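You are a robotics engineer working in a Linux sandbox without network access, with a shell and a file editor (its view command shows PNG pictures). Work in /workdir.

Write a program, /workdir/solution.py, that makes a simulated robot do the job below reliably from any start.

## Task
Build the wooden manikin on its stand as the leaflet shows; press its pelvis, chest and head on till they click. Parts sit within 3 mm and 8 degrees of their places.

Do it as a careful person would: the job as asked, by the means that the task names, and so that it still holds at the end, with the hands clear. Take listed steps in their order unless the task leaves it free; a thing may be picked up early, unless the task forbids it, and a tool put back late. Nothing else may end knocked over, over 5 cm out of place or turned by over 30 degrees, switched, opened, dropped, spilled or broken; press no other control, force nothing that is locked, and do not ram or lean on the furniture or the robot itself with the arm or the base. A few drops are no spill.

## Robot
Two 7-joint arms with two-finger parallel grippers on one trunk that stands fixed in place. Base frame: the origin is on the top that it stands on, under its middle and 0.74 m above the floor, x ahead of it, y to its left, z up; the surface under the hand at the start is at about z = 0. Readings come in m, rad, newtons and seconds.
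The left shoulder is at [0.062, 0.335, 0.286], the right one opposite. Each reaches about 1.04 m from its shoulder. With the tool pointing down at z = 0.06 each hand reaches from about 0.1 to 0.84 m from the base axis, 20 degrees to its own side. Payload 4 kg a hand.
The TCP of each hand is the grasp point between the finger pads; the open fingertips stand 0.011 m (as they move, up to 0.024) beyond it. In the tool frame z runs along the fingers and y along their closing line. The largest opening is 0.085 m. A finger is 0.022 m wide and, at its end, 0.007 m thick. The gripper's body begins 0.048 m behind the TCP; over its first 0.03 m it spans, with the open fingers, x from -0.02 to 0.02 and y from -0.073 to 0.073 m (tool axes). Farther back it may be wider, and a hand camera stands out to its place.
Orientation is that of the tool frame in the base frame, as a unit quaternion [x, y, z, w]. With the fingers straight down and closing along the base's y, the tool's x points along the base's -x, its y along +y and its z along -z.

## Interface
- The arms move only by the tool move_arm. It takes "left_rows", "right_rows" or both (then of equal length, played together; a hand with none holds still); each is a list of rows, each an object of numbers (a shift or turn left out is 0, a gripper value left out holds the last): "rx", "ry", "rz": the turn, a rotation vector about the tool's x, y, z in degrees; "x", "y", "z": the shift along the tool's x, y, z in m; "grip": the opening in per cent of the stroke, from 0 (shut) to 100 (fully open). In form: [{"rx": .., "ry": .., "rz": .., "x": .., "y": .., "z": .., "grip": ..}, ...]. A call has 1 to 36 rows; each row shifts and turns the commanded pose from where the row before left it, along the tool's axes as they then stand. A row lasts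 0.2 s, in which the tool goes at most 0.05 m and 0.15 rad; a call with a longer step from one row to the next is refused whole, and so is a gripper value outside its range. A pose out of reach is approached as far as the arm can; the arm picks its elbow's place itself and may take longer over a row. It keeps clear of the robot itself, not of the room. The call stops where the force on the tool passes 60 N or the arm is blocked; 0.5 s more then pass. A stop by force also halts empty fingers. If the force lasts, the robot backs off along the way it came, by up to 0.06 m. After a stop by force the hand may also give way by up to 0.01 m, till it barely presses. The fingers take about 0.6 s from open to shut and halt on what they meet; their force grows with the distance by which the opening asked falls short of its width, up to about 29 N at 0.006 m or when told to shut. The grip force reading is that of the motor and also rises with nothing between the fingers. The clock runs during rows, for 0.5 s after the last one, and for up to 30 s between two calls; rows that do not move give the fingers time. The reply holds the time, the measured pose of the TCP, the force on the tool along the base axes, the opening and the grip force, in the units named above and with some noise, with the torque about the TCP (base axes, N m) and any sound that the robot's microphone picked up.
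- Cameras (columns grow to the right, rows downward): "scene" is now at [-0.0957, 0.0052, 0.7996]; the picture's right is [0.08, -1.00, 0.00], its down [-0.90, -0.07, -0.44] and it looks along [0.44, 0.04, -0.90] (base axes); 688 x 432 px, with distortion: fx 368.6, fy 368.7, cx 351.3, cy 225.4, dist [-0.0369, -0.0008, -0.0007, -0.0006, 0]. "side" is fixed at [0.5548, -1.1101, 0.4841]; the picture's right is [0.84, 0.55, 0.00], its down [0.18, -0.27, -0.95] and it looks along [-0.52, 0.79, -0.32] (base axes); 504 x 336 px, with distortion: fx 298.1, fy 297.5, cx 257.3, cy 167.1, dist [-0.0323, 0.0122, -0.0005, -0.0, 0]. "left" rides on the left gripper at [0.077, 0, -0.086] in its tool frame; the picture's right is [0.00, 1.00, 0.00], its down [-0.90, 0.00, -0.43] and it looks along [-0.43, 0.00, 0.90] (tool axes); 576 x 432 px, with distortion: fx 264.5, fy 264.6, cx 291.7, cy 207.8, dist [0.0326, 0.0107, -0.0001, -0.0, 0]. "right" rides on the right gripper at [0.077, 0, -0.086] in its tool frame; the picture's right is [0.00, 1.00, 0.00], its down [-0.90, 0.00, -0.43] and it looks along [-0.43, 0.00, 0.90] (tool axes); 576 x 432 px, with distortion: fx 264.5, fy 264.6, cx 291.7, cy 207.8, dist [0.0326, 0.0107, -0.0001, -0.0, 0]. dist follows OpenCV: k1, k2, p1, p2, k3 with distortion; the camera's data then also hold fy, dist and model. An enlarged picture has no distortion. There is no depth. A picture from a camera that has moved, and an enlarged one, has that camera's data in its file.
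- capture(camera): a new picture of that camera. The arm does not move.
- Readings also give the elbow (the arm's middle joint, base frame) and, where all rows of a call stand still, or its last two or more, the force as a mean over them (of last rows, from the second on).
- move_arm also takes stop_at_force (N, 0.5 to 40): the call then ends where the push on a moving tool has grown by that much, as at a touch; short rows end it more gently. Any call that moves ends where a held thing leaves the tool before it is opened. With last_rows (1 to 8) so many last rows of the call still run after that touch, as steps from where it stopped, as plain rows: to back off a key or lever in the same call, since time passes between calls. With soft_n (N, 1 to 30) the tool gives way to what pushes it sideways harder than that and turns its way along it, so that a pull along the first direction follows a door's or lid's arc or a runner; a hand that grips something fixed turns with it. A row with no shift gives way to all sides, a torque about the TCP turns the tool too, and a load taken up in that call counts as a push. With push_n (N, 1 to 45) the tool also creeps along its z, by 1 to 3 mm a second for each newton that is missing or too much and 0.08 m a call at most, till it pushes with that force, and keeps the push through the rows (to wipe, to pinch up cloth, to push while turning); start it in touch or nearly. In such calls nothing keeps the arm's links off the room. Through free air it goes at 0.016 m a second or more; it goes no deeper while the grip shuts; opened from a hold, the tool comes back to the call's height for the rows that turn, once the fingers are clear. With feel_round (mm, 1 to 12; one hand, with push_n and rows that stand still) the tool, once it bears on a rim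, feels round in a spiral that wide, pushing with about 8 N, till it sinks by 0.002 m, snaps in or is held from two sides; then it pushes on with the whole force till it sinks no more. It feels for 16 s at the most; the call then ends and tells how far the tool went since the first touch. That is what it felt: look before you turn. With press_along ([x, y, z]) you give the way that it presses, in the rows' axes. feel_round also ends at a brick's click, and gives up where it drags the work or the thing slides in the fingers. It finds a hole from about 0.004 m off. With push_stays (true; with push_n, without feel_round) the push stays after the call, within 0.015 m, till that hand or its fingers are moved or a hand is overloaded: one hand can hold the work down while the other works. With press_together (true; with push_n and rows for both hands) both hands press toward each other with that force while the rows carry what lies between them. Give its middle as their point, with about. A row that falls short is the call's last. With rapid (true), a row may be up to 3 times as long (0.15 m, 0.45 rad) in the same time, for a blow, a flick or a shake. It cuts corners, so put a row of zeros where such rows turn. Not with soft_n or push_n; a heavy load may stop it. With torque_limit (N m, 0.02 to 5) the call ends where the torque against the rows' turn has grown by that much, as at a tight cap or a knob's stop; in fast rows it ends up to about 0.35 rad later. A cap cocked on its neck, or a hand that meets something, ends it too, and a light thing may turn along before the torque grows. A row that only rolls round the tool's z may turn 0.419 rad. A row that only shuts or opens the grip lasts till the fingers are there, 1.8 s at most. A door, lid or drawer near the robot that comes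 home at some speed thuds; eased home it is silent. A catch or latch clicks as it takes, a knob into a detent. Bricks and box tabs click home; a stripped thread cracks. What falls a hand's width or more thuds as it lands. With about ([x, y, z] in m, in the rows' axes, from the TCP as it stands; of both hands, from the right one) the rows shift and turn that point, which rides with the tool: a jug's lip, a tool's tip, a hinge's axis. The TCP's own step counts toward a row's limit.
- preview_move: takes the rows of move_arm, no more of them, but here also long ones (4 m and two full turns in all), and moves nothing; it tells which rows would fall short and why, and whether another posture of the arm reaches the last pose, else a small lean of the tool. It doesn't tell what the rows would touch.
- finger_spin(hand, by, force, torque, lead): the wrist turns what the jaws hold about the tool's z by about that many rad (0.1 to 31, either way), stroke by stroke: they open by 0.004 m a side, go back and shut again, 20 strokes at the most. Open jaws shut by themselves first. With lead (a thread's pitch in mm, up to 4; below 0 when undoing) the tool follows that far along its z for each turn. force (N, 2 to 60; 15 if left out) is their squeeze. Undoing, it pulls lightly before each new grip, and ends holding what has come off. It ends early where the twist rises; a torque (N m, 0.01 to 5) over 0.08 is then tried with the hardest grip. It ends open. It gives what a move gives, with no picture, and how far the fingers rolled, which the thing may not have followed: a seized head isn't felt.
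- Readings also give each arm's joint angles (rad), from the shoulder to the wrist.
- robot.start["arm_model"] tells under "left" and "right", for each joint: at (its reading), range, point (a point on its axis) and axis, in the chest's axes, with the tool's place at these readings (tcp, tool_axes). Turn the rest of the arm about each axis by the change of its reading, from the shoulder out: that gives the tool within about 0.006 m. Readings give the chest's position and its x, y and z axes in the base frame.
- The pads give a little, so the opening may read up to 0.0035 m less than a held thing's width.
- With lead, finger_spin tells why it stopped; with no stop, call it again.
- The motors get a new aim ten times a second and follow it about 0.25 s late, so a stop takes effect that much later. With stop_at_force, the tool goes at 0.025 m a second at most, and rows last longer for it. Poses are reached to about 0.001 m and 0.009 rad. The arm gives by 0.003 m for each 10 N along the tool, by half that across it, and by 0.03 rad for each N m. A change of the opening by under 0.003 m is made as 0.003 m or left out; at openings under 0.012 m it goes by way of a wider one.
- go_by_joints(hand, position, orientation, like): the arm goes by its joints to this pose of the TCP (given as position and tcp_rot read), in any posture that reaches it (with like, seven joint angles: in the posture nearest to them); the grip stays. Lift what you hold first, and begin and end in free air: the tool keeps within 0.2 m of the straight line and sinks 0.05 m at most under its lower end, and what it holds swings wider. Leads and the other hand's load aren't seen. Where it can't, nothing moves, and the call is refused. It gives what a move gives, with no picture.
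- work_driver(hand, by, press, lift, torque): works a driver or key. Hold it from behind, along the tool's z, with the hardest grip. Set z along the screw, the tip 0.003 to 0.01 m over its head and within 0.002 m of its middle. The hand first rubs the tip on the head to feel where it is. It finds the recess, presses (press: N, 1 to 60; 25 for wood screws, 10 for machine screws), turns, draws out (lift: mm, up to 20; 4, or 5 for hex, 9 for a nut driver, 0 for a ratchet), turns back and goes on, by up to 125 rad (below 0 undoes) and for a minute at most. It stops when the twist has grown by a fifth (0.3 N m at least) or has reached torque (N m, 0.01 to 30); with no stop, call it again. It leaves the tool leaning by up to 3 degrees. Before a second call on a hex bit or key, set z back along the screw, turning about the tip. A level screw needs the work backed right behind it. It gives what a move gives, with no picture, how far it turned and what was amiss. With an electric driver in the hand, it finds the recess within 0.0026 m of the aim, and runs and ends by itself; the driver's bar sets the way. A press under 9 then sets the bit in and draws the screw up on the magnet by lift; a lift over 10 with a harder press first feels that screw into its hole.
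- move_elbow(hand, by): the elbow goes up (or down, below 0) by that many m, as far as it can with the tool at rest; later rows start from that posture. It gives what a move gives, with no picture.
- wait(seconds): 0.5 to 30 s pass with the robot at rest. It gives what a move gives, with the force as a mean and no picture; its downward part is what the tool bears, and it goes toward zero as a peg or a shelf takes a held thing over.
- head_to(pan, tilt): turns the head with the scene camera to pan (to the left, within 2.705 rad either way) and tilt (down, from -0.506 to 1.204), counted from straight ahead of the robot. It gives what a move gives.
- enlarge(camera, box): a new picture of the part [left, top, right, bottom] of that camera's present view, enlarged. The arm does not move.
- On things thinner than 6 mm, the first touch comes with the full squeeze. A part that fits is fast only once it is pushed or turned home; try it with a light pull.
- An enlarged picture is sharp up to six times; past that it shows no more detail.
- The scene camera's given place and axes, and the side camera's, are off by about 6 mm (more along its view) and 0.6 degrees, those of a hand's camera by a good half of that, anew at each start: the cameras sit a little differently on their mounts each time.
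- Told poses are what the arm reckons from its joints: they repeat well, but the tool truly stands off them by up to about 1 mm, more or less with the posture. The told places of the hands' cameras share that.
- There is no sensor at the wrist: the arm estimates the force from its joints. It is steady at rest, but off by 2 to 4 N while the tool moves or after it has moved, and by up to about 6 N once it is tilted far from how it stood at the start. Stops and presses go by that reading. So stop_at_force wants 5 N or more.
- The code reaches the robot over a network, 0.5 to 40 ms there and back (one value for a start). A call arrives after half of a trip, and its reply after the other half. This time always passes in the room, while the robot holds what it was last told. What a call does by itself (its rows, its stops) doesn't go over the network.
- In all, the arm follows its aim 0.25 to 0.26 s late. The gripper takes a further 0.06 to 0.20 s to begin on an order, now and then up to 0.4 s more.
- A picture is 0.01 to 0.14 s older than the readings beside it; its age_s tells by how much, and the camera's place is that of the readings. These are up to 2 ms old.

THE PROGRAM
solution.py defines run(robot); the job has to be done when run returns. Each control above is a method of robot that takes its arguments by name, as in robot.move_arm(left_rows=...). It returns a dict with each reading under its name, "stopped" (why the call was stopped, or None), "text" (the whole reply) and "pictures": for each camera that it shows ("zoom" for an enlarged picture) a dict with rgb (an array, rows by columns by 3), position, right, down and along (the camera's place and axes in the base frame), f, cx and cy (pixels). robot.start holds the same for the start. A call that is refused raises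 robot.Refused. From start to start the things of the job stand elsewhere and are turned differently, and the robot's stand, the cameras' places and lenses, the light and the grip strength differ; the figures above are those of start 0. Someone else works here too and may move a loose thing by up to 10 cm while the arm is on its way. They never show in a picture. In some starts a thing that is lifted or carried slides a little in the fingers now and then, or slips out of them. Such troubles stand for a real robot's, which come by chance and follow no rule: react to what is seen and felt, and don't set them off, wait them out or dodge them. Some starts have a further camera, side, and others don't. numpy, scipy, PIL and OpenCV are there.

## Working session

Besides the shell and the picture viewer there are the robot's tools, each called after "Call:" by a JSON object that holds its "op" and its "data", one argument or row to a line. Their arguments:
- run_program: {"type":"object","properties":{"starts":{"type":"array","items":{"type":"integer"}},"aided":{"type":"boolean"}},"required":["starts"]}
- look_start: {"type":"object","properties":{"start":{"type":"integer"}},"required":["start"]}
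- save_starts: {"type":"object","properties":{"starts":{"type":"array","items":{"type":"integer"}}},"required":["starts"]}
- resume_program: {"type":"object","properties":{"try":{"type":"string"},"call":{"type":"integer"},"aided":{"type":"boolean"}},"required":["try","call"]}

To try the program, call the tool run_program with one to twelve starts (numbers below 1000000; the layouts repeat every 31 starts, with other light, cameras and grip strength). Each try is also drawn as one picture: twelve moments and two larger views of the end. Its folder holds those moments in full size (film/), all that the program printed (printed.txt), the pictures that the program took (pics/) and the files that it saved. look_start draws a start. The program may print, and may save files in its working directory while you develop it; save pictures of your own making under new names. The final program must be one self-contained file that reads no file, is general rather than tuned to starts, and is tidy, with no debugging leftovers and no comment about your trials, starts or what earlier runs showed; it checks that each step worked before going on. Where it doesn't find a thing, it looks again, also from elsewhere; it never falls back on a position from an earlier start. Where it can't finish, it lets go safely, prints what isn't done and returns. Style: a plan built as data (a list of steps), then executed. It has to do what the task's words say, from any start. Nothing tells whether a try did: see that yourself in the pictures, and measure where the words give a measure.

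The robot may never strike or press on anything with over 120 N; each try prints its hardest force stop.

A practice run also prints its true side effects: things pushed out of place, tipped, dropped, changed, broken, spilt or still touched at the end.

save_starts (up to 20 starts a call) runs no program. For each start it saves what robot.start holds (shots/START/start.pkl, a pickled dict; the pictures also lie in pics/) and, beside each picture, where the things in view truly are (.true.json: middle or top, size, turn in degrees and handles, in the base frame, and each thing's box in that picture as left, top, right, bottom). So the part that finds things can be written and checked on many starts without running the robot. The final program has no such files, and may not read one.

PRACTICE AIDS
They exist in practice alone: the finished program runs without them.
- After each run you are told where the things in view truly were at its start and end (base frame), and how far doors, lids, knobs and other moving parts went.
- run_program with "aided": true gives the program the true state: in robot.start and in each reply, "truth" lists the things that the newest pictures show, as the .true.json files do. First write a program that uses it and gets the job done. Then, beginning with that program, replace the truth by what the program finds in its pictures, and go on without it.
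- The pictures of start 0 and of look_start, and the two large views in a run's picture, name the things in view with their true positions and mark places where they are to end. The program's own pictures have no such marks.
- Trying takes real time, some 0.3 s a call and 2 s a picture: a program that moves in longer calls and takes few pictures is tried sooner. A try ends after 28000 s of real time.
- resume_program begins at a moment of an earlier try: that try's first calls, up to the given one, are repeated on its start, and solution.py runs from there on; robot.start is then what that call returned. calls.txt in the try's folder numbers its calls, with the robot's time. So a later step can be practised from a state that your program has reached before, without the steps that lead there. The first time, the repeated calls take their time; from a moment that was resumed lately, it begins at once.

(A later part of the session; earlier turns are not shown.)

```bash
cd /workdir; ls; ls dev tmp runs | head -100; wc -l dev/*.py; cat solution.py
```

```text
dev
pics
runs
shots
solution.py
start0
tmp
dev:
__pycache__
a_base.py
b_shapes.py
c_vision.py
collect.py
d_survey.py
dbg.py
e_arm.py
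f_room.py
g_plan.py
h_job.py
kin_tmp.py
shapefit.py
x0.py

runs:
002_start0
003_start0
004_start0
005_start0
006_start0
007_start0
008_start0
009_start0
010_start1
010_start3
011_start10
011_start11
011_start12
011_start13
011_start14
011_start2
011_start4
011_start5
011_start6
011_start7
011_start8
011_start9
012_start1
012_start4

tmp:
__pycache__
a.png
a.txt
b.png
b.txt
ba.py
ba2.py
c.png
f1.py
f2.py
f3.py
f4.py
f5.py
h1.py
h2.py
h3.py
h4.py
m.png
m2.png
mont.py
o.png
p1.py
p2.py
p3.py
room1.pkl
room10.pkl
room11.pkl
room12.pkl
room13.pkl
room14.pkl
room2.pkl
room3.pkl
room4.pkl
room5.pkl
room6.pkl
room7.pkl
room8.pkl
room9.pkl
show.py
show2.py
stand0.pkl
sv.py
t1.py
t2.py
v1.py
    94 dev/a_base.py
   184 dev/b_shapes.py
   282 dev/c_vision.py
    90 dev/collect.py
   154 dev/d_survey.py
    71 dev/dbg.py
   368 dev/e_arm.py
   190 dev/f_room.py
   246 dev/g_plan.py
   308 dev/h_job.py
    61 dev/kin_tmp.py
   102 dev/shapefit.py
    24 dev/x0.py
  2174 total
import sys
sys.path.insert(0,'/workdir/dev')
import h_job, dbg
from h_job import *
dbg.install(vars(h_job))
def run(robot):
    try:
        room=Room(robot); plan=make_plan(); B=Builder(room,plan)
        room.raise_hands(); room.find_stand()
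        for a in sorted(room.arms,key=lambda a:-norm(a.chain.shoulder-room.stand.pose[:3,3])): room.calibrate(a)
        B.survey(); dbg.P([dbg.short(b) for b in room.loose])
        for step in plan[:7]: B.put(step)
    except Exception as e: dbg.P('END',repr(e))
```

```bash
cd /workdir; cat dev/a_base.py dev/b_shapes.py
```

```text
"""Builds the wooden manikin on its stand, as the leaflet shows."""
from copy import copy
from dataclasses import dataclass, field
from functools import cache, cached_property

import cv2
import numpy as np
from scipy import ndimage
from scipy.optimize import least_squares
from scipy.sparse.csgraph import dijkstra
from scipy.spatial import ConvexHull, cKDTree
from scipy.spatial.distance import cdist
from scipy.spatial.transform import Rotation

MM = 0.001
DEG = np.pi / 180
EX, EY, EZ = np.eye(3)
HANDS = ("left", "right")


# ---------------------------------------------------------------- geometry

def unit(v):
    v = np.asarray(v, float)
    return v / np.maximum(np.linalg.norm(v, axis=-1, keepdims=True), 1e-12)


def norm(v):
    return np.linalg.norm(v, axis=-1)


def rot(axis, angle):
    """Rotation matrices about unit axes; both arguments may be batches."""
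    axis, angle = np.asarray(axis, float), np.asarray(angle, float)[..., None, None]
    cross = np.cross(np.eye(3), axis[..., None, :])
    return np.eye(3) + np.sin(angle) * cross + (1 - np.cos(angle)) * (cross @ cross)


def rot_from(vector):
    return rot(unit(vector), norm(vector))


def rot_vector(matrix):
    return Rotation.from_matrix(matrix).as_rotvec()


def frame(rotation=np.eye(3), position=(0, 0, 0)):
    """Homogeneous transforms; both arguments may be batches."""
    rotation, position = np.asarray(rotation, float), np.asarray(position, float)
    out = np.zeros(np.broadcast_shapes(rotation.shape[:-2], position.shape[:-1]) + (4, 4))
    out[..., :3, :3], out[..., :3, 3], out[..., 3, 3] = rotation, position, 1
    return out


def shift(vector):
    return frame(position=vector)


def inverse(pose):
    back = np.swapaxes(pose[..., :3, :3], -1, -2)
    return frame(back, -(back @ pose[..., :3, 3:])[..., 0])


def apply(pose, points):
    return np.asarray(points) @ np.swapaxes(pose[..., :3, :3], -1, -2) + pose[..., None, :3, 3]


def place(pose, point):
    return pose[..., :3, :3] @ np.asarray(point, float) + pose[..., :3, 3]


def nudged(pose, step):
    """The pose shifted by step[:3] and turned about its own origin by step[3:], in the outer axes."""
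    return frame(rot_from(step[3:]) @ pose[:3, :3], pose[:3, 3] + step[:3])


def offset(pose, start):
    """The step that nudges start into pose."""
    return np.r_[pose[:3, 3] - start[:3, 3], rot_vector(pose[:3, :3] @ start[:3, :3].T)]


def wrap(angle):
    return (angle + np.pi) % (2 * np.pi) - np.pi


def angle_between(a, b):
    return np.arccos(np.clip(np.sum(unit(a) * unit(b), axis=-1), -1, 1))


def line_of(start, end, step=0.01, turn=3 * DEG):
    """Poses along the straight line from start to end, without start."""
    way = offset(end, start)
    count = max(1, int(np.ceil(max(norm(way[:3]) / step, norm(way[3:]) / turn) - 1e-9)))
    return np.array([nudged(start, way * (i + 1) / count) for i in range(count)])
from a_base import *


# ---------------------------------------------------------------- shapes (given in mm)

def loft(rings, power=2.0, count=40):
    """Corners of a convex body through level rings (z, half width[, half depth[, middle's y]])."""
    angle = np.arange(count) * 2 * np.pi / count
    x, y = (np.sign(v) * np.abs(v) ** (2 / power) for v in (np.cos(angle), np.sin(angle)))
    filled = [tuple(ring) + (ring[1], 0)[len(ring) - 2:] for ring in rings]
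    return np.concatenate([np.c_[a * x, b * y + middle, np.full(count, z)] for z, a, b, middle in filled])


def ball(middle, radius, low, high):
    angles = np.linspace(*np.arcsin(np.clip((np.array([low, high]) - middle) / radius, -0.99, 0.99)), 9)
    return loft(np.c_[middle + radius * np.sin(angles), radius * np.cos(angles)], count=32)


def round_peg(low, high, chamfer=1.2):
    return loft([(low, 2.95), (high - chamfer, 2.95), (high, 2.95 - chamfer)], count=20)


def square_peg(low, high, half):
    return loft([(low, half), (high - 0.3, half), (high, half - 0.3)], power=16, count=16)


def along_x(rings):
    return loft(rings)[:, ::-1]


def surface(pieces, inset=0.0, spacing=0.002):
    """Points spread over the faces of convex pieces, or a little under them."""
    found = []
    for corners in pieces:
        faces = ConvexHull(corners).equations + (0, 0, 0, inset)
        spans = [np.arange(low - spacing / 2, high + spacing, spacing) for low, high in zip(corners.min(0), corners.max(0))]
        grid = np.stack(np.meshgrid(*spans), -1).reshape(-1, 3)
        height = grid @ faces[:, :3].T + faces[:, 3]
        nearest, height = height.argmax(1), height.max(1)
        points = (grid - height[:, None] * faces[nearest, :3])[np.abs(height) < 0.6 * spacing]
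        found.append(points[(points @ faces[:, :3].T + faces[:, 3]).max(1) < 0.1 * spacing])
    return np.concatenate(found)


def thinned(points, spacing):
    return points[np.unique(np.round(points / spacing), axis=0, return_index=True)[1]]


@dataclass
class Hold:
    """A way to pinch a part: the pads' middle lies between two points, and they close along an axis."""
    start: tuple
    end: tuple
    closing: tuple = None       # None: any way across the part's own z
    cost: float = 0.0


class Kind:
    """A sort of part. Its origin is the mouth of its socket, and its z points up once it is seated."""

    def __init__(self, name, pieces, holds, rests, turns=1, play=0.3):
        self.name, self.holds = name, holds
        self.turns = turns          # how many turns about its z look alike; 0 for all
        self.play = play * MM       # how far off its peg it may come down
        self.rests = [unit(down) for down in rests]
        self.pieces = [piece * MM for piece in pieces]
        self.corners = np.concatenate(self.pieces)
        self.middle = (self.corners.min(0) + self.corners.max(0)) / 2
        self.radius = norm(self.corners - self.middle).max()

    @cached_property
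    def skin(self):
        return surface(self.pieces)

    @cached_property
    def volume(self):
        return sum(ConvexHull(piece).volume for piece in self.pieces)

    @cached_property
    def balls(self):
        """Few small spheres that stand for the part while it is carried."""
        points = thinned(self.skin, 0.007)
        return np.c_[points, np.full(len(points), 0.0005)]

    @cached_property
    def core(self):
        """Few points just under the skin."""
        return thinned(surface(self.pieces, 0.0018), 0.006)


def lying(tilt, ways):
    """Downward directions, in a part's own axes, when its z is tilted by so many degrees."""
    return [rot(EZ, way * DEG) @ rot(EX, tilt * DEG) @ -EZ for way in ways]


UPRIGHT = [-EZ]
FOOT = Kind(
    "foot",
    [loft([(0, 8.5, 18.9, -9.6), (3, 8.85, 19.7, -9.5), (6.5, 8.6, 17.7, -8.3), (11, 7, 12.4, -5.4), (14, 4.6, 7.2, -1)], 2.5),
     ball(17.5, 7.4, 11.5, 22), round_peg(22, 32)],
    [Hold((0, -16, 5), (0, -6, 5), EX), Hold((0, 0, 27), (0, 0, 29))],
    UPRIGHT + lying(97, (90, -90)))
SHIN = Kind(
    "shin",
    [loft([(0, 6.6), (29.5, 9.5), (38.1, 10.15), (45.5, 9.6), (53.5, 8.1)]), ball(55.7, 8.85, 52, 61), round_peg(61, 71)],
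    [Hold((0, 0, 34), (0, 0, 43))], UPRIGHT + lying(87, (0,)) + lying(101, (0,)), turns=0, play=0.8)
THIGH = Kind(
    "thigh",
    [loft([(0, 8.2), (28, 11.05), (41.5, 11.8), (49.3, 11.05), (55.8, 9.15)]), ball(57.4, 9.35, 54, 63), round_peg(63, 71, 2)],
    [Hold((0, 0, 34), (0, 0, 43))], UPRIGHT + lying(87, (0,)) + lying(101, (0,)), turns=0, play=0.8)
PELVIS = Kind(
    "pelvis",
    [loft([(0, 25.95, 14.25), (4, 28.95, 15.95), (12, 28.95, 15.95), (23, 25.95, 14.3), (31, 21, 11.55), (33, 16.9, 9.45)], 2.6, 56),
     square_peg(33, 63, 3)],
    [Hold((0, 0, 8), (0, 0, 10), axis) for axis in (EX, EY)] + [Hold((0, 0, 42), (0, 0, 54), axis, 1.0) for axis in (EX, EY)],
    UPRIGHT + lying(99, (0,)) + lying(111, (0,)) + lying(100, (90,)), turns=2, play=0.5)
WAIST = Kind(
    "waist", [ball(9.1, 15.3, 0, 18.2)], [Hold((0, 0, 9), (0, 0, 9))],
    UPRIGHT + lying(33, (0,)) + lying(80, (0,)), turns=0, play=0.4)
CHEST = Kind(
    "chest",
    [loft([(0, 15.75, 9.6), (4, 19.8, 12.1), (20, 24.85, 15.1), (36, 27.9, 16.75), (46, 26.8, 16), (53, 19.85, 12.05)], 2.6, 56),
     ball(55.15, 7.8, 53, 60), round_peg(60, 71)]
    + [piece + (side * 38, 0, 0) for side in (1, -1)
       for piece in (ball(38, 8.9, 29, 38), square_peg(38, 46.5, 2.6), along_x([(-side * 14, 4.05), (-side * 4, 4.05)]) + 33 * EZ)],
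    [Hold((0, 0, 10), (0, 0, 20), EX), Hold((0, 0, 34), (0, 0, 42), EY), Hold((0, 0, 65), (0, 0, 67), None, 3.0)],
    UPRIGHT + lying(84, (0,)) + lying(100, (0,)), turns=2)
HEAD = Kind(
    "head", [loft([(0, 6.45), (4, 9.45), (12, 12.75), (24, 14.75), (33, 13.8), (40, 9.8), (43.5, 4), (44, 0.5)])],
    [Hold((0, 0, 23), (0, 0, 26))], UPRIGHT + lying(80, (0,)) + lying(97, (0,)), turns=0, play=0.8)
UPPER_ARM = Kind(
    "upper arm",
    [loft([(0, 8.9), (5, 8.8), (9.4, 7.8), (13.6, 3.9)]),
     along_x([(8, 5.45), (14, 7.4), (25.9, 8.1), (40.6, 7.2), (50.5, 5.65)]) @ rot(EY, 19.1 * DEG).T + 11.3 * EZ,
     ball(-4.3, 8.3, -12.6, 1.1) + 55 * EX, round_peg(1.1, 11) + 55 * EX],
    [Hold((19, 0, 4.7), (29, 0, 1.3), rot(rot(EY, 19.1 * DEG) @ EX, roll * DEG) @ EY, abs(roll) / 60) for roll in range(-75, 91, 15)]
    + [Hold((0, 0, 3), (0, 0, 5), rot(EZ, turn * DEG) @ EY, abs(turn) / 60) for turn in (-40, -20, 0, 20, 40)]
    + [Hold((55, 0, -4.3), (55, 0, -4.3), None, 3.0)] * 2,
    [rot(EX, roll * DEG) @ rot(EY, 12 * DEG * np.cos(roll * DEG)) @ -EZ for roll in range(0, 360, 45)])
FOREARM = Kind(
    "forearm",
    [loft([(0, 6.55), (11.8, 7.55), (22.4, 7.15), (40.3, 4.9)]), ball(44, 5.1, 40.3, 48),
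     loft([(47.1, 4.1, 1.95), (53.9, 7.1, 3.4), (62.8, 7.55, 3.6), (71.8, 6, 2.85), (76, 3, 1.4)])],
    [Hold((0, 0, 16), (0, 0, 24)), Hold((0, 0, 59), (0, 0, 65), EY, 0.5)],
    UPRIGHT + lying(90, (0, 90)), turns=2, play=0.8)
KINDS = (FOOT, SHIN, THIGH, PELVIS, WAIST, CHEST, HEAD, UPPER_ARM, FOREARM)

# The stand's origin is the foot of its rod; the toes point along its -y.
STAND_HEIGHT, STAND_RADIUS, BOARD_HEIGHT = 0.010, 0.055, 0.014
STAND = Kind("stand", [loft([(-10, 55), (0, 55)]), loft([(0, 2), (162, 2)], count=12)]
             + [square_peg(0, 6.5, 2.35) + side * 17 * EX for side in (1, -1)], [], [])
SOLE_MARKS = np.array([loft([(0.1, 10.65, 23.65, -11)], count=72) + side * 17 * EX for side in (1, -1)]) * MM


def finger_reach(gap):
    """How far the fingertips stand beyond the TCP."""
    return np.sqrt(0.0575 ** 2 - (gap / 2 - 0.0057) ** 2) - 0.033


def hand_balls(gap):
    """Spheres (x, y, z, radius) that cover the gripper and its camera, in the tool's axes."""
    return hand_balls_at(round(min(max(gap, 0), 0.085) / MM * 2) / 2)


@cache
def hand_balls_at(gap_mm):
    pad, tip = gap_mm / 2, finger_reach(gap_mm * MM) / MM
    swing = np.arcsin(37 / 57.5) - np.arcsin((pad - 5.7) / 57.5)
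    knuckle = (30.6 + 31.8 * np.cos(swing - 0.13), -84 + 31.8 * np.sin(swing - 0.13))
    finger = [(x, pad + 3.7, tip - back, 3.9) for x in (-7.3, -2.4, 2.4, 7.3) for back in (3.8, 8.5, 13.5, 19, 25, 31)]
    finger += [(x, pad + y, tip - 1.3, 1.3) for x in (-9.7, 9.7) for y in (1.3, 5.7)]
    finger += [(x, pad + y, tip - back, r) for x in (-6, 6) for y, back, r in ((7, 22, 6.5), (10, 32, 8.5), (15, 42, 10))]
    finger += [(x, y, z, 8.5) for x in (-11, 11) for y, z in np.linspace((pad + 7.2, tip - 44.5), (12.7, -77.5), 4)]
    finger += [(x, y, z, 10) for x in (-6, 6) for y, z in np.linspace((pad + 25, tip - 51), knuckle, 4)]
    body = [(0, 0, -70, 20), (0, 23, -84, 24), (0, -23, -84, 24), (0, 0, -118, 44), (80, 0, -96, 22), (55, 0, -112, 15)]
    body += [(0, 0, z, 48) for z in range(-150, -300, -35)]
    body += [(-39, y, z, 16) for y in (-9, 9) for z in (-90, -106)]
    body += [(x, y, -148, 21) for x in (42, 63) for y in (-28, 0, 28)]
    finger = np.array(finger)
    return np.concatenate([finger, finger * (1, -1, 1, 1), body]) * MM


def carried_balls(kind, grip):
    return np.c_[apply(grip, kind.balls[:, :3]), kind.balls[:, 3]]
```

```bash
cd /workdir; cat dev/c_vision.py
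```

```text
from b_shapes import *


# ---------------------------------------------------------------- measuring in pictures

@dataclass(eq=False)
class Body:
    """A thing of some kind at a pose."""
    kind: Kind
    pose: np.ndarray

    @property
    def middle(self):
        return place(self.pose, self.kind.middle)

    @property
    def skin(self):
        return apply(self.pose, self.kind.skin)


def told_pose(picture):
    axes = np.c_[picture["right"], picture["down"], picture["along"]]
    return frame(Rotation.from_matrix(axes).as_matrix(), picture["position"])


def sample(image, pixels):
    pixels = np.asarray(pixels, np.float32)
    return cv2.remap(image, pixels[..., 0], pixels[..., 1], cv2.INTER_LINEAR, borderMode=cv2.BORDER_REPLICATE)


def hidden(eye, points, balls, margin=0.0015):
    """Which points lie behind one of the spheres, as seen from the eye."""
    to, radii = balls[:, :3] - eye, balls[:, 3] + margin
    outside = norm(to) > radii + 0.01
    to, radii = to[outside], radii[outside]
    along = unit(points - eye) @ to.T
    crossed = np.sum(to ** 2, 1) - along ** 2 < radii ** 2
    return (crossed & (along > 0) & (along - radii < norm(points - eye)[:, None])).any(1)


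class View:
    """An undistorted picture, where it was taken from, and the spheres that may have stood in its way."""

    def __init__(self, picture, pose, tint, screens):
        self.rgb, self.focal, self.centre = picture["rgb"], picture["f"], np.array([picture["cx"], picture["cy"]])
        self.pose, self.tint, self.screens = pose, tint, screens
        self.size = np.array(self.rgb.shape[1::-1])

    @property
    def channels(self):
        return cv2.split(cv2.GaussianBlur(self.rgb.astype(np.float32), (0, 0), 0.8))

    @cached_property
    def light(self):
        return np.log(sum(self.channels) / 3 + 8)

    @property
    def hues(self):
        """Red against blue and red against green, counted from the table's colour."""
        red, green, blue = (np.log(channel + 8) for channel in self.channels)
        return red - blue - np.float32(self.tint[0]), red - green - np.float32(self.tint[1])

    @cached_property
    def wood(self):
        glare = np.clip((self.channels[0] - 225) / 25, 0, 1)
        return np.clip((self.hues[0] * (1 + glare) - 0.12) / 0.32, 0, 1)

    @cached_property
    def warmth(self):
        red, _, blue = self.channels
        return red - blue * np.float32(np.exp(self.tint[0] + 0.05))

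    @cached_property
    def open(self):
        """1 where the robot does not block the view of the table."""
        pixels = np.stack(np.meshgrid(*(np.linspace(0, n - 1, n // 6) for n in self.size)), -1)
        rays = np.c_[(pixels.reshape(-1, 2) - self.centre) / self.focal, np.ones(pixels.size // 2)] @ self.pose[:3, :3].T
        eye = self.pose[:3, 3]
        blocked = hidden(eye, eye + rays * (eye[2] / np.maximum(-rays[:, 2:], 0.05)), self.screens, 0.003)
        blocked = cv2.resize(blocked.reshape(pixels.shape[:2]).astype(np.float32), tuple(self.size))
        return (blocked < 0.05).astype(np.float32)

    def within(self, pose):
        """The same view in the axes of a pose."""
        view, back = copy(self), inverse(pose)
        view.pose, view.screens = back @ self.pose, np.c_[apply(back, self.screens[:, :3]), self.screens[:, 3]]
        return view

    def project(self, points):
        local = apply(inverse(self.pose), points)
        return local[..., :2] / np.maximum(local[..., 2:], 0.01) * self.focal + self.centre

    def shows(self, points, border=5):
        pixels = self.project(points)
        return ((pixels > border) & (pixels < self.size - 1 - border)).all(-1)

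    def pixel_size(self, point):
        return abs(place(inverse(self.pose), point)[2]) / self.focal

    def flatten(self, image, grid, height):
        """The image as it lies on a level plane; 0 outside the picture."""
        camera = np.array([[self.focal, 0, self.centre[0]], [0, self.focal, self.centre[1]], [0, 0, 1]])
        plane = np.array([[0, grid.step, grid.low[0]], [grid.step, 0, grid.low[1]], [0, 0, height], [0, 0, 1]])
        return cv2.warpPerspective(image, camera @ inverse(self.pose)[:3] @ plane, grid.shape[::-1],
                                   flags=cv2.INTER_LINEAR | cv2.WARP_INVERSE_MAP)

    def silhouette(self, bodies):
        mask = np.zeros(self.rgb.shape[:2], np.uint8)
        for body in bodies:
            if self.shows(body.middle[None], -body.kind.radius / self.pixel_size(body.middle))[0]:
                for piece in body.kind.pieces:
                    hull = cv2.convexHull(self.project(apply(body.pose, piece)).astype(np.float32))
                    cv2.fillConvexPoly(mask, np.round(hull * 16).astype(np.int32), 1, shift=4)
        return mask


class Grid:
    """A level raster: rows run along x, columns along y."""

    def __init__(self, low, high, step):
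        self.low, self.step = np.array(low[:2]), step
        self.shape = tuple(int(n) + 1 for n in (np.array(high[:2]) - self.low) / step)

    def point(self, cells):
        return self.low + np.asarray(cells) * self.step


def outline(view, body, covered):
    """Points of a part's outline and their outward normals in the picture, where no wood lies beside them."""
    points, normals = [], []
    spacing = max(2.5, 0.0008 / view.pixel_size(body.middle))
    for piece in body.kind.pieces:
        corners = apply(body.pose, piece)
        pixels = view.project(corners)
        ring = cv2.convexHull(pixels.astype(np.float32), returnPoints=False)[:, 0]
        ring = np.r_[ring, ring[0]]
        sides = np.diff(pixels[ring], axis=0)
        run = np.r_[0, np.cumsum(norm(sides))]
        at = np.arange(spacing / 2, min(run[-1], 4000), spacing)
        side = np.searchsorted(run, at) - 1
        share = ((at - run[side]) / (run[side + 1] - run[side]))[:, None]
        points.append(corners[ring[side]] * (1 - share) + corners[ring[side + 1]] * share)
        normals.append(unit(sides[side])[:, ::-1] * (1, -1))
    points, normals = np.concatenate(points), np.concatenate(normals)
    if not len(points):
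        return points, normals
    beside = view.project(points)[:, None] + normals[:, None] * np.array([2.5, 5])[:, None]
    free = sample(covered | view.silhouette([body]), beside).max(1) == 0
    return points[free], normals[free]


def wood_edges(view, pixels, normals, reach):
    """How far along each normal the wood ends, and whether it does so within reach."""
    steps = np.arange(-reach - 5, reach + 6)
    probes = pixels[:, None] + steps[:, None] * normals[:, None]
    wood, warmth = sample(view.wood, probes), sample(view.warmth, probes)
    drop, slope = wood[:, 3:-7] - wood[:, 7:-3], warmth[:, :-2] - warmth[:, 2:]
    each = np.arange(len(pixels))
    rough = np.argmax(drop - 0.25 * np.abs(steps[5:-5]) / reach, 1)
    near = rough[:, None] + np.arange(1, 8)
    best = near[each, np.argmax(slope[each[:, None], near], 1)]
    before, peak, after = (slope[each, best + i] for i in (-1, 0, 1))
    fine = np.clip(0.5 * (before - after) / np.minimum(before - 2 * peak + after, -1e-6), -1, 1)
    return steps[best + 1] + fine, (drop[each, rough] > 0.4) & (peak > 3)


def mark_outline(view, stand, covered):
    """Points and normals of the two white soles drawn on the stand, where no part lies on them."""
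    points = apply(stand.pose, SOLE_MARKS)
    pixels = view.project(points)
    normals = unit(np.roll(pixels, -1, 1) - np.roll(pixels, 1, 1))[..., ::-1] * (1, -1)
    free = sample(cv2.dilate(covered, np.ones((7, 7), np.uint8)), pixels) == 0
    return points[free], normals[free]


def white_lines(view, pixels, normals, reach):
    """How far along each normal a thin bright line lies, and whether there is one within reach."""
    flank = 8
    steps = np.arange(-2 * reach - flank, 2 * reach + flank + 1) / 2
    light = sample(view.light, pixels[:, None] + steps[:, None] * normals[:, None])
    ridge = light[:, flank:-flank] - np.maximum(light[:, :-2 * flank], light[:, 2 * flank:])
    each, best, height = np.arange(len(pixels)), ridge.argmax(1) + flank, ridge.max(1)
    around = best[:, None] + np.arange(-flank, flank + 1)
    weight = np.maximum(light[each[:, None], around] - (light[each, best] - 0.6 * height)[:, None], 1e-9)
    return np.sum(weight * steps[around], 1) / weight.sum(1), height > 0.15


def spread(shift_mm, turn_deg):
    return np.r_[np.broadcast_to(shift_mm, 3) * MM, np.broadcast_to(turn_deg, 3) * DEG]


@dataclass
class Fit:
    bodies: list
    views: list
    counts: np.ndarray          # outline points in sight, for each view and body
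    hits: np.ndarray            # those of them that lie on an edge in the picture
    covariance: np.ndarray

    def support(self, index=0):
        return self.hits[:, index].sum() / max(self.counts[:, index].sum(), 1)

    def doubt(self, point):
        """How unsure it is where the first body's point lies beside the second body, the worst way along the level."""
        rate = np.hstack([sign * np.c_[np.eye(3), np.cross(point - body.pose[:3, 3], np.eye(3))] for sign, body in zip((1, -1), self.bodies)])[:2]
        return np.sqrt(np.linalg.eigvalsh(rate @ self.covariance[:12, :12] @ rate.T)[-1])


def fit(views, bodies, spreads, others=(), reach=0.004, rounds=7):
    """Moves the bodies, and each camera a little, till their outlines lie on the edges in the pictures."""
    now, cameras = [copy(body) for body in bodies], [copy(view) for view in views]
    prior = 1 / np.concatenate(list(spreads) + [spread(0.7, 0.08)] * len(views)) ** 2
    covered = [view.silhouette(others) for view in views]
    counts, hits = np.zeros((2, len(views), len(bodies)))
    for width in np.geomspace(reach, 0.0008, rounds - 1).tolist() + [0.0008]:
        moved = np.concatenate([offset(a.pose, b.pose) for a, b in zip(now + cameras, list(bodies) + list(views))])
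        square, pull = np.diag(prior), -prior * moved
        for v, view in enumerate(cameras):
            for b, body in enumerate(now):
                trace, search = (mark_outline, white_lines) if body.kind is STAND else (outline, wood_edges)
                beside = [other for other in now if other is not body and other.kind is not STAND]
                points, normals = trace(view, body, covered[v] | view.silhouette(beside))
                seen = view.shows(points) & ~hidden(view.pose[:3, 3], points, view.screens)
                points, normals, counts[v, b], hits[v, b] = points[seen], normals[seen], seen.sum(), 0
                if len(points) < 4:
                    continue
                pixel = view.pixel_size(body.middle)
                span = int(np.clip(width / pixel, 2, 60))
                gaps, found = search(views[v], view.project(points), normals, span)
                hits[v, b] = np.sum(found & (np.abs(gaps) < max(1.0, 0.0004 / pixel)))
                scale = max(0.5, 0.00012 / pixel, span / 5)
                weights = found / (1 + (gaps / scale) ** 2) / (2 * scale) ** 2
                local = apply(inverse(view.pose), points)
                slope = np.c_[normals, -np.sum(normals * local[:, :2], 1) / local[:, 2]] * view.focal / local[:, 2:]
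                slope = slope @ view.pose[:3, :3].T
                rate = np.c_[slope, np.cross(points - body.pose[:3, 3], slope),
                             -slope, -np.cross(points - view.pose[:3, 3], slope)]
                columns = np.r_[6 * b + np.arange(6), 6 * (len(bodies) + v) + np.arange(6)]
                square[np.ix_(columns, columns)] += rate.T @ (rate * weights[:, None])
                pull[columns] += rate.T @ (weights * gaps)
        for thing, step in zip(now + cameras, np.linalg.solve(square, pull).reshape(-1, 6)):
            thing.pose = nudged(thing.pose, step)
    return Fit(now, cameras, counts, hits, np.linalg.inv(square))


def match_marks(view, guess, turns):
    """The stand's pose from its white soles, looked for within 3 cm of a guess; None if they aren't there."""
    grid = Grid(guess[:3, 3] - 0.075, guess[:3, 3] + 0.075, 0.0005)
    ridges = cv2.morphologyEx(view.flatten(view.light, grid, STAND_HEIGHT), cv2.MORPH_TOPHAT, np.ones((7, 7), np.uint8))
    ridges = cv2.GaussianBlur(np.minimum(ridges, 0.5), (0, 0), 2)
    best = (0, None)
    for turn in turns:
        pose = frame(rot(EZ, turn) @ guess[:3, :3])
        pattern = np.zeros((181, 181), np.float32)
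        cv2.polylines(pattern, np.round(apply(pose, SOLE_MARKS)[..., 1::-1] / grid.step + 90).astype(np.int32), True, 1, 2)
        scores = cv2.matchTemplate(ridges, cv2.GaussianBlur(pattern, (0, 0), 2), cv2.TM_CCOEFF_NORMED)
        if scores.max() > best[0]:
            pose[:3, 3] = *grid.point(np.array(np.unravel_index(scores.argmax(), scores.shape)) + 90), STAND_HEIGHT
            best = (scores.max(), pose)
    if best[0] < 0.4:
        return None
    between = shift(SOLE_MARKS.mean((0, 1)))
    twins = best[1], best[1] @ between @ frame(rot(EZ, np.pi)) @ inverse(between)
    nearer = min(twins, key=lambda twin: norm(twin[:3, 3] - guess[:3, 3]) if len(turns) > 1 else 0)
    result = fit([view], [Body(STAND, nearer)], [spread(8, 2)], reach=0.003)
    return result.bodies[0].pose if result.support() > 0.6 and result.hits.sum() > 60 else None


def dark_discs(view, grid):
    """The likeliest places of the stand: dark discs of its size with a brighter ring round them."""
    light = view.flatten(view.light, grid, STAND_HEIGHT)
    known = view.flatten(view.open, grid, STAND_HEIGHT) > 0.99
    span = np.arange(-18, 19) * grid.step
    radius = np.hypot(*np.meshgrid(span, span))

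    def mean(image, patch):
        return cv2.filter2D(image.astype(np.float32), -1, (patch / patch.sum()).astype(np.float32))

    disc, ring = radius < STAND_RADIUS - 0.004, (radius > STAND_RADIUS + 0.004) & (radius < STAND_RADIUS + 0.016)
    contrast = (mean(light, ring) - mean(light, disc)) * (mean(known, disc | ring) > 0.97)
    peaks = np.argwhere((contrast == ndimage.maximum_filter(contrast, 15)) & (contrast > 0.2))
    return grid.point(peaks[np.argsort(-contrast[tuple(peaks.T)])[:4]])
```

```bash
cd /workdir; cat dev/e_arm.py
```

```text
from d_survey import *


# ---------------------------------------------------------------- arms

class Trouble(Exception):
    """A step did not go as it should."""


class Chain:
    """Kinematics of one arm, from the model that the robot gives."""

    def __init__(self, model, chest):
        self.low, self.high = np.array(model["range"]).T
        points, axes = apply(chest, model["point"]), unit(model["axis"]) @ chest[:3, :3].T
        self.points, self.axes = np.zeros((7, 3)), np.zeros((7, 3))
        undo = np.eye(4)
        for i, reading in enumerate(model["at"]):
            self.points[i], self.axes[i] = place(undo, points[i]), undo[:3, :3] @ axes[i]
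            back = rot(axes[i], -reading)
            undo = undo @ frame(back, points[i] - back @ points[i])
        tool = frame(Rotation.from_matrix(np.array(model["tool_axes"]).T).as_matrix(), model["tcp"])
        self.tool = undo @ chest @ tool
        self.shoulder = np.r_[self.points[0, :2], self.points[1, 2]]
        self.upper, self.fore, self.wrist = np.diff(np.r_[self.points[[1, 3, 5], 2], self.tool[2, 3]])
        self.signs = np.sign(self.axes[:, 1] + self.axes[:, 2])

    def forward(self, q):
        """Tool poses, joint points and joint axes for a batch of postures."""
        pose = np.broadcast_to(np.eye(4), q.shape[:-1] + (4, 4))
        points, axes = [], []
        for i in range(7):
            points.append(place(pose, self.points[i]))
            axes.append(pose[..., :3, :3] @ self.axes[i])
            turn = rot(self.axes[i], q[..., i])
            pose = pose @ frame(turn, self.points[i] - turn @ self.points[i])
        return pose @ self.tool, np.stack(points, -2), np.stack(axes, -2)

    def postures(self, tools, swivels):
        """Closed-form postures (poses, choices, 7) for the given elbow swivels; NaN where out of reach."""
        def split(m, sign):
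            return (np.arctan2(sign * m[..., 1, 2], sign * m[..., 0, 2]), sign * np.arccos(np.clip(m[..., 2, 2], -1, 1)),
                    np.arctan2(sign * m[..., 2, 1], -sign * m[..., 2, 0]))
        reach = tools[:, :3, 3] - self.wrist * tools[:, :3, 2] - self.shoulder
        cosine = (norm(reach) ** 2 - self.upper ** 2 - self.fore ** 2) / (2 * self.upper * self.fore)
        elbow = np.where(np.abs(cosine) < 1, np.arccos(np.clip(cosine, -1, 1)), np.nan)
        lean = angle_between(reach, EZ) - np.arctan2(self.fore * np.sin(elbow), self.upper + self.fore * np.cos(elbow))
        upright = rot(EZ, np.arctan2(reach[:, 1], reach[:, 0])) @ rot(EY, lean)
        upper = rot(unit(reach)[:, None], swivels) @ upright[:, None]
        wrist = np.swapaxes(upper @ rot(EY, elbow)[:, None], -1, -2) @ (tools[:, None, :3, :3] @ self.tool[:3, :3].T)
        elbow = np.broadcast_to(elbow[:, None], upper.shape[:2])
        found = [np.stack(split(upper, a) + (elbow,) + split(wrist, b), -1) for a in (1, -1) for b in (1, -1)]
        return np.concatenate(found, 1) * self.signs

    def solve(self, tools, q, rounds=3):
        """The postures next to q that reach the poses, and by how much they miss them."""
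        for i in range(rounds + 1):
            now, points, axes = self.forward(q)
            spin = np.cross(now[..., :3, :3], tools[..., :3, :3], axis=-2).sum(-1) / 2
            miss = np.concatenate([tools[..., :3, 3] - now[..., :3, 3], 0.3 * spin], -1)
            if i == rounds:
                return q, norm(miss)
            rate = np.concatenate([np.cross(axes, now[..., None, :3, 3] - points), 0.3 * axes], -1)
            square = np.swapaxes(rate, -1, -2) @ rate + 1e-4 * np.eye(6)
            q = q + np.clip((rate @ np.linalg.solve(square, miss[..., None]))[..., 0], -0.4, 0.4)

    def slack(self, q):
        """How far the postures are from the nearest joint limit."""
        return np.nan_to_num(np.minimum(q - self.low, self.high - q).min(-1), nan=-1)


class Obstacles:
    """What a moving arm must keep off: boxes (pose, half sizes), spheres and points."""

    def __init__(self, boxes, balls=np.zeros((0, 4)), points=np.zeros((0, 3))):
        self.boxes, self.balls, self.tree = boxes, balls, cKDTree(points, balanced_tree=False, compact_nodes=False)

    def plus(self, boxes=(), balls=np.zeros((0, 4))):
        more = copy(self)
        more.boxes, more.balls = self.boxes + list(boxes), np.concatenate([self.balls, balls])
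        return more

    def gap(self, centres, radii, enough=0.03):
        """The least free distance round each set of spheres, counted up to what is enough."""
        flat = centres.reshape(-1, 3)
        radii = np.broadcast_to(radii, centres.shape[:-1]).ravel()
        near = np.empty(len(flat))
        for group, largest in ((radii <= 0.012, 0.012), (radii > 0.012, 0.06)):
            near[group] = self.tree.query(flat[group], eps=0.02, distance_upper_bound=largest + enough)[0]
        bound = radii.max() + enough
        low, high = flat.min(0) - bound, flat.max(0) + bound
        for pose, half in self.boxes:
            if (np.abs(pose[:3, 3] - (low + high) / 2) < np.abs(pose[:3, :3]) @ half + (high - low) / 2).all():
                x, y, z = np.abs(pose[:3, :3].T @ (flat - pose[:3, 3]).T) - half[:, None]
                outside = np.sqrt(np.maximum(x, 0) ** 2 + np.maximum(y, 0) ** 2 + np.maximum(z, 0) ** 2)
                near = np.minimum(near, outside + np.minimum(np.maximum(np.maximum(x, y), z), 0))
        close = self.balls[((self.balls[:, :3] + self.balls[:, 3:] > low) & (self.balls[:, :3] - self.balls[:, 3:] < high)).all(1)]
        if len(close):
            near = np.minimum(near, (cdist(close[:, :3], flat) - close[:, 3:]).min(0))
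        return np.minimum((near - radii).reshape(centres.shape[:-1]).min(-1), enough)

    def gap_at(self, tools, balls, enough=0.03):
        return self.gap(apply(tools, balls[..., :3]), balls[..., 3], enough)


class Link:
    """Calls the robot and keeps its latest readings."""

    def __init__(self, robot):
        self.robot, self.state = robot, dict(robot.start)

    def call(self, control, **arguments):
        try:
            reply = getattr(self.robot, control)(**arguments)
        except self.robot.Refused as refusal:
            raise Trouble(f"{control} was refused: {refusal}") from None
        self.state.update(reply)
        return reply


class Camera:
    """One of the robot's cameras."""

    def __init__(self, link, name):
        self.link, self.name, self.lens = link, name, link.robot.start["pictures"][name]
        self.size = np.array(self.lens["rgb"].shape[1::-1])
        self.tint = np.zeros(2)

    def box_round(self, pose, points, margin=8):
        """The part of the raw picture in which the points show, or None."""
        local = apply(inverse(pose), points)
        rays = local[:, :2] / np.maximum(local[:, 2:], 0.01)
        squares = np.minimum(np.sum(rays ** 2, 1, keepdims=True), 2)
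        bend = np.ravel(self.lens.get("dist", (0, 0)))
        pixels = rays * (1 + bend[0] * squares + bend[1] * squares ** 2) * self.lens["f"] + (self.lens["cx"], self.lens["cy"])
        middle, half = (pixels.max(0) + pixels.min(0)) / 2, np.maximum(np.ptp(pixels, axis=0) / 2 + margin, self.size / 12)
        low, high = np.maximum(middle - half, 0), np.minimum(middle + half, self.size)
        return np.r_[low, high] if (high - low > 24).all() else None

    def halves(self):
        """The left and right part of the picture above the fingers."""
        return np.array([(0, 0, 0.53, 0.57), (0.47, 0, 1, 0.57)]) * np.tile(self.size, 2)

    def enlarge(self, box):
        return self.link.call("enlarge", camera=self.name, box=[int(edge) for edge in box])["pictures"]["zoom"]


TOLD_MOUNT = frame(rot(EY, -np.arcsin(0.43)) @ rot(EZ, np.pi / 2), (0.077, 0, -0.086))
SWIVELS = np.arange(-60, 61, 15) * DEG
JOINT_WEIGHTS = np.array([1.0, 1.0, 0.8, 0.8, 0.5, 0.6, 0.35])
HOME = np.array([-1.2, -0.05, 0, 1.6, 0, 1.4, np.pi / 2])
READY = np.array([0.3, 0.3, 0, 1.7, 0, 1.1, np.pi / 2])
FULL_GAP = 0.085
HAND_BODY = np.array([ball for ball in hand_balls(FULL_GAP) if ball[3] > 0.012])
HAND_BULK = np.r_[HAND_BODY, [(0, 0, 0.005, 0.025), (0, 0, -0.04, 0.03)],
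                  [(0, side * y, z, radius) for side in (1, -1) for y, z, radius in ((0.036, 0, 0.026), (0.045, -0.045, 0.034))]]


class Arm:
    """One arm with its gripper and camera."""

    def __init__(self, link, hand, rng):
        start = link.robot.start
        self.link, self.hand, self.rng = link, hand, rng
        self.chain = Chain(start["arm_model"][hand], frame(np.array(start["chest axes"]).T, start["chest position"]))
        self.camera, self.mount = Camera(link, hand), TOLD_MOUNT
        self.column = np.array([(*self.chain.shoulder[:2], z, 0.05 if z < 0.2 else 0.06) for z in np.linspace(0, self.chain.shoulder[2], 12)])
        self.aim = self.pose        # the pose last asked for
        self.load = None            # the part in the fingers, posed in the tool's axes
        self.trail = []             # the poses that lead back to the free air

    def reading(self, name):
        return np.array(self.link.state[f"{self.hand}_{name}"])

    @property
    def pose(self):
        return frame(Rotation.from_quat(self.reading("tcp_rot")).as_matrix(), self.reading("position"))

    @property
    def joints(self):
        return self.reading("joint angles")

    @property
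    def gap(self):
        return float(self.reading("finger_gap"))

    @property
    def force(self):
        return self.reading("contact_force")

    @property
    def carried(self):
        return Body(self.load.kind, self.pose @ self.load.pose)

    @property
    def holding(self):
        return self.load is not None and self.gap > 0.002

    def exact_pose(self):
        """The tool's pose by the camera's told place: a little off, but without noise, so good for small differences."""
        return told_pose(self.link.call("capture", camera=self.hand)["pictures"][self.hand]) @ inverse(TOLD_MOUNT)

    # Where the arm's links are, and which postures serve.

    def tool_balls(self):
        balls = hand_balls(self.gap)
        return balls if self.load is None else np.concatenate([balls, carried_balls(self.load.kind, self.load.pose)])

    def link_balls(self, points):
        share = np.linspace(0, 1, 7)[:, None]
        return np.concatenate([points[..., None, a, :] * (1 - share) + points[..., None, a + 2, :] * share for a in (1, 3)], -2)

    def balls(self, joints=None, fine=False):
        """Spheres that cover the arm, as it stands or in another posture."""
        tool, points, _ = self.chain.forward(self.joints if joints is None else joints)
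        hand, links = hand_balls(self.gap) if fine else HAND_BULK, self.link_balls(points)
        return np.concatenate([np.c_[apply(self.pose if joints is None else tool, hand[:, :3]), hand[:, 3]],
                               np.c_[links, np.full(len(links), 0.058)], self.column])

    def clearance(self, postures, obstacles, balls):
        tools, points, _ = self.chain.forward(postures)
        hand, links = apply(tools, balls[:, :3]), self.link_balls(points)
        few = np.r_[np.flatnonzero(balls[:, 3] > 0.012), np.arange(0, len(balls), 6)]
        own = (norm(hand[:, few, None] - links[:, None, :7]) - balls[few, 3:] - 0.065).min((1, 2))
        return np.minimum.reduce([obstacles.gap(hand, balls[:, 3]), obstacles.gap(links[:, 4:], 0.06), own])

    def strain(self, postures):
        """How awkward the postures are."""
        return (0.4 * np.abs(postures[..., 2]) + 0.15 * np.abs(postures[..., 4])
                + 3 * np.maximum(0.35 - self.chain.slack(postures), 0) + 3 * np.maximum(0.6 - postures[..., 3], 0))

    def rough_postures(self, tools, near, swivels=SWIVELS):
        """For each pose its closed-form postures and what they cost from near; inf for those that don't serve."""
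        postures = self.chain.postures(tools, swivels)
        cost = self.strain(postures) + 0.3 * norm((postures - near) * JOINT_WEIGHTS)
        serves = (self.chain.slack(postures) > 0.1) & (np.abs(postures[..., 2]) < 1.9) & (postures[..., 3] > 0.35)
        return postures, np.where(serves, cost, np.inf)

    def posture_for(self, tools, near, obstacles, balls, margin):
        """The best posture for the first pose from which the arm also reaches the others, or None."""
        postures, cost = (found[0] for found in self.rough_postures(tools[:1], near))
        for index in np.argsort(cost)[:4]:
            if np.isfinite(cost[index]):
                first = self.chain.solve(tools[0], postures[index])[0]
                solved, miss = self.chain.solve(tools, np.tile(first, (len(tools), 1)), 5)
                if miss.max() < 0.001 and self.chain.slack(solved).min() > 0.07 and solved[:, 3].min() > 0.3:
                    if self.clearance(solved, obstacles, balls).min() > margin:
                        return first
        return None

    # Moves through free air.

    def route(self, goal, obstacles):
        """Postures that lead to the goal, from a road map whose edges are checked as they are needed."""
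        balls, ends = self.tool_balls(), np.array([self.joints, goal])
        room = self.clearance(ends, obstacles, balls)

        def clear(postures):
            needed = (room - 0.003 + 0.06 * cdist(postures * JOINT_WEIGHTS, ends * JOINT_WEIGHTS)).min(1)
            return self.clearance(postures, obstacles, balls) > np.minimum(needed, 0.02)

        def passable(a, b):
            postures = np.linspace(a, b, int(np.abs(a - b) @ JOINT_WEIGHTS / 0.025) + 3)
            return all(clear(postures[first::3]).all() for first in range(3))

        if passable(*ends):
            return [goal]
        for scatter in (0.15, 0.3, 0.5, 0.8):
            share = np.clip(self.rng.uniform(-0.2, 1.2, (200, 1)), 0, 1)
            nodes = ends[0] + share * (ends[1] - ends[0]) + self.rng.normal(0, scatter, (200, 7))
            nodes = np.concatenate([ends, nodes[(self.chain.slack(nodes) > 0.1) & clear(nodes)]])
            places = np.c_[nodes * JOINT_WEIGHTS, 4 * self.chain.forward(nodes)[0][:, :3, 3]]
            lengths, checked = cdist(places, places) + 0.2, {}
            while len(checked) < 70:
                before = dijkstra(lengths, indices=0, return_predecessors=True)[1]
                path = [1]
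                while path[0] > 0:
                    path.insert(0, before[path[0]])
                if path[0] < 0:
                    break
                for a, b in zip(path, path[1:]):
                    if (a, b) not in checked:
                        checked[a, b] = passable(nodes[a], nodes[b])
                    if not checked[a, b]:
                        lengths[a, b] = lengths[b, a] = 0
                        break
                else:
                    return list(nodes[path[1:]])
        raise Trouble(f"the {self.hand} arm has no free way")

    def swing(self, start, goal, tool=None):
        """Goes along the straight line in the joints, in pieces that stay near a straight line in the room."""
        tools = self.chain.forward(np.linspace(start, goal, 21))[0]
        path = tools[:, :3, 3]
        if norm(path - np.linspace(path[0], path[-1], 21)).max() > 0.12 or path[:, 2].min() < path[[0, -1], 2].min() - 0.03:
            self.swing(start, (start + goal) / 2)
            return self.swing((start + goal) / 2, goal, tool)
        self.aim = tools[-1] if tool is None else tool
        reply = self.link.call("go_by_joints", hand=self.hand, position=self.aim[:3, 3].tolist(),
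                               orientation=Rotation.from_matrix(self.aim[:3, :3]).as_quat().tolist(), like=goal.tolist())
        if reply["stopped"] or norm(self.pose[:3, 3] - self.aim[:3, 3]) > 0.01:
            self.aim = self.pose
            raise Trouble(f"the {self.hand} arm was stopped on its way: {reply['stopped']}")

    def travel(self, goal, obstacles, tool=None):
        if np.abs(goal - self.joints).max() < 0.15 and tool is None:
            return
        stops = [self.joints] + self.route(goal, obstacles)
        for i in range(1, len(stops)):
            self.swing(stops[i - 1], stops[i], tool if i == len(stops) - 1 else None)

    def visit(self, tools, costs, obstacles):
        """Goes to the cheapest of the poses that can be reached, and tells which; None if there is none."""
        balls = self.tool_balls()
        costs = costs + self.rough_postures(tools, self.joints)[1].min(1)
        tries = 0
        for index in np.argsort(costs)[:150]:
            if not np.isfinite(costs[index]) or tries == 3:
                break
            if obstacles.gap_at(tools[index], balls) > 0.025:
                posture = self.posture_for(tools[index, None], self.joints, obstacles, balls, 0.022)
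                if posture is not None:
                    try:
                        self.travel(posture, obstacles, tools[index])
                        return index
                    except Trouble:
                        tries += 1
        return None

    # Straight moves and the fingers.

    def glide(self, *goals, step=0.012, rest=0, **options):
        """Goes along straight lines through the goals, and gives the reply."""
        rows = []
        for goal in goals:
            for pose in line_of(self.aim, goal, step, 4 * DEG):
                change, self.aim = inverse(self.aim) @ pose, pose
                values = np.r_[change[:3, 3], rot_vector(change[:3, :3]) / DEG]
                rows.append(dict(zip(("x", "y", "z", "rx", "ry", "rz"), values.tolist())))
        rows += [{"x": 0.0}] * rest
        for first in range(0, len(rows), 36):
            reply = self.link.call("move_arm", **{f"{self.hand}_rows": rows[first:first + 36]}, **options)
            if reply["stopped"]:
                self.aim = self.pose
                break
        return reply

    def slide(self, *goals, **options):
        """A glide that must meet nothing."""
        reply = self.glide(*goals, **options)
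        if reply["stopped"] or norm(self.pose[:3, 3] - goals[-1][:3, 3]) > 0.003:
            self.aim = self.pose
            raise Trouble(f"the {self.hand} hand did not get through: {reply['stopped']}")

    def grip(self, gap):
        share = float(np.clip(100 * gap / FULL_GAP, 0, 100))
        self.link.call("move_arm", **{f"{self.hand}_rows": [{"grip": share}, {"x": 0.0}]})

    def enter(self, *goals, **options):
        """A slide out of the free air, which can be retraced."""
        for goal in goals:
            self.trail.append(self.aim)
            self.slide(goal, **options)

    def withdraw(self):
        trail, self.trail = self.trail[::-1], []
        if trail:
            self.slide(*trail)
```

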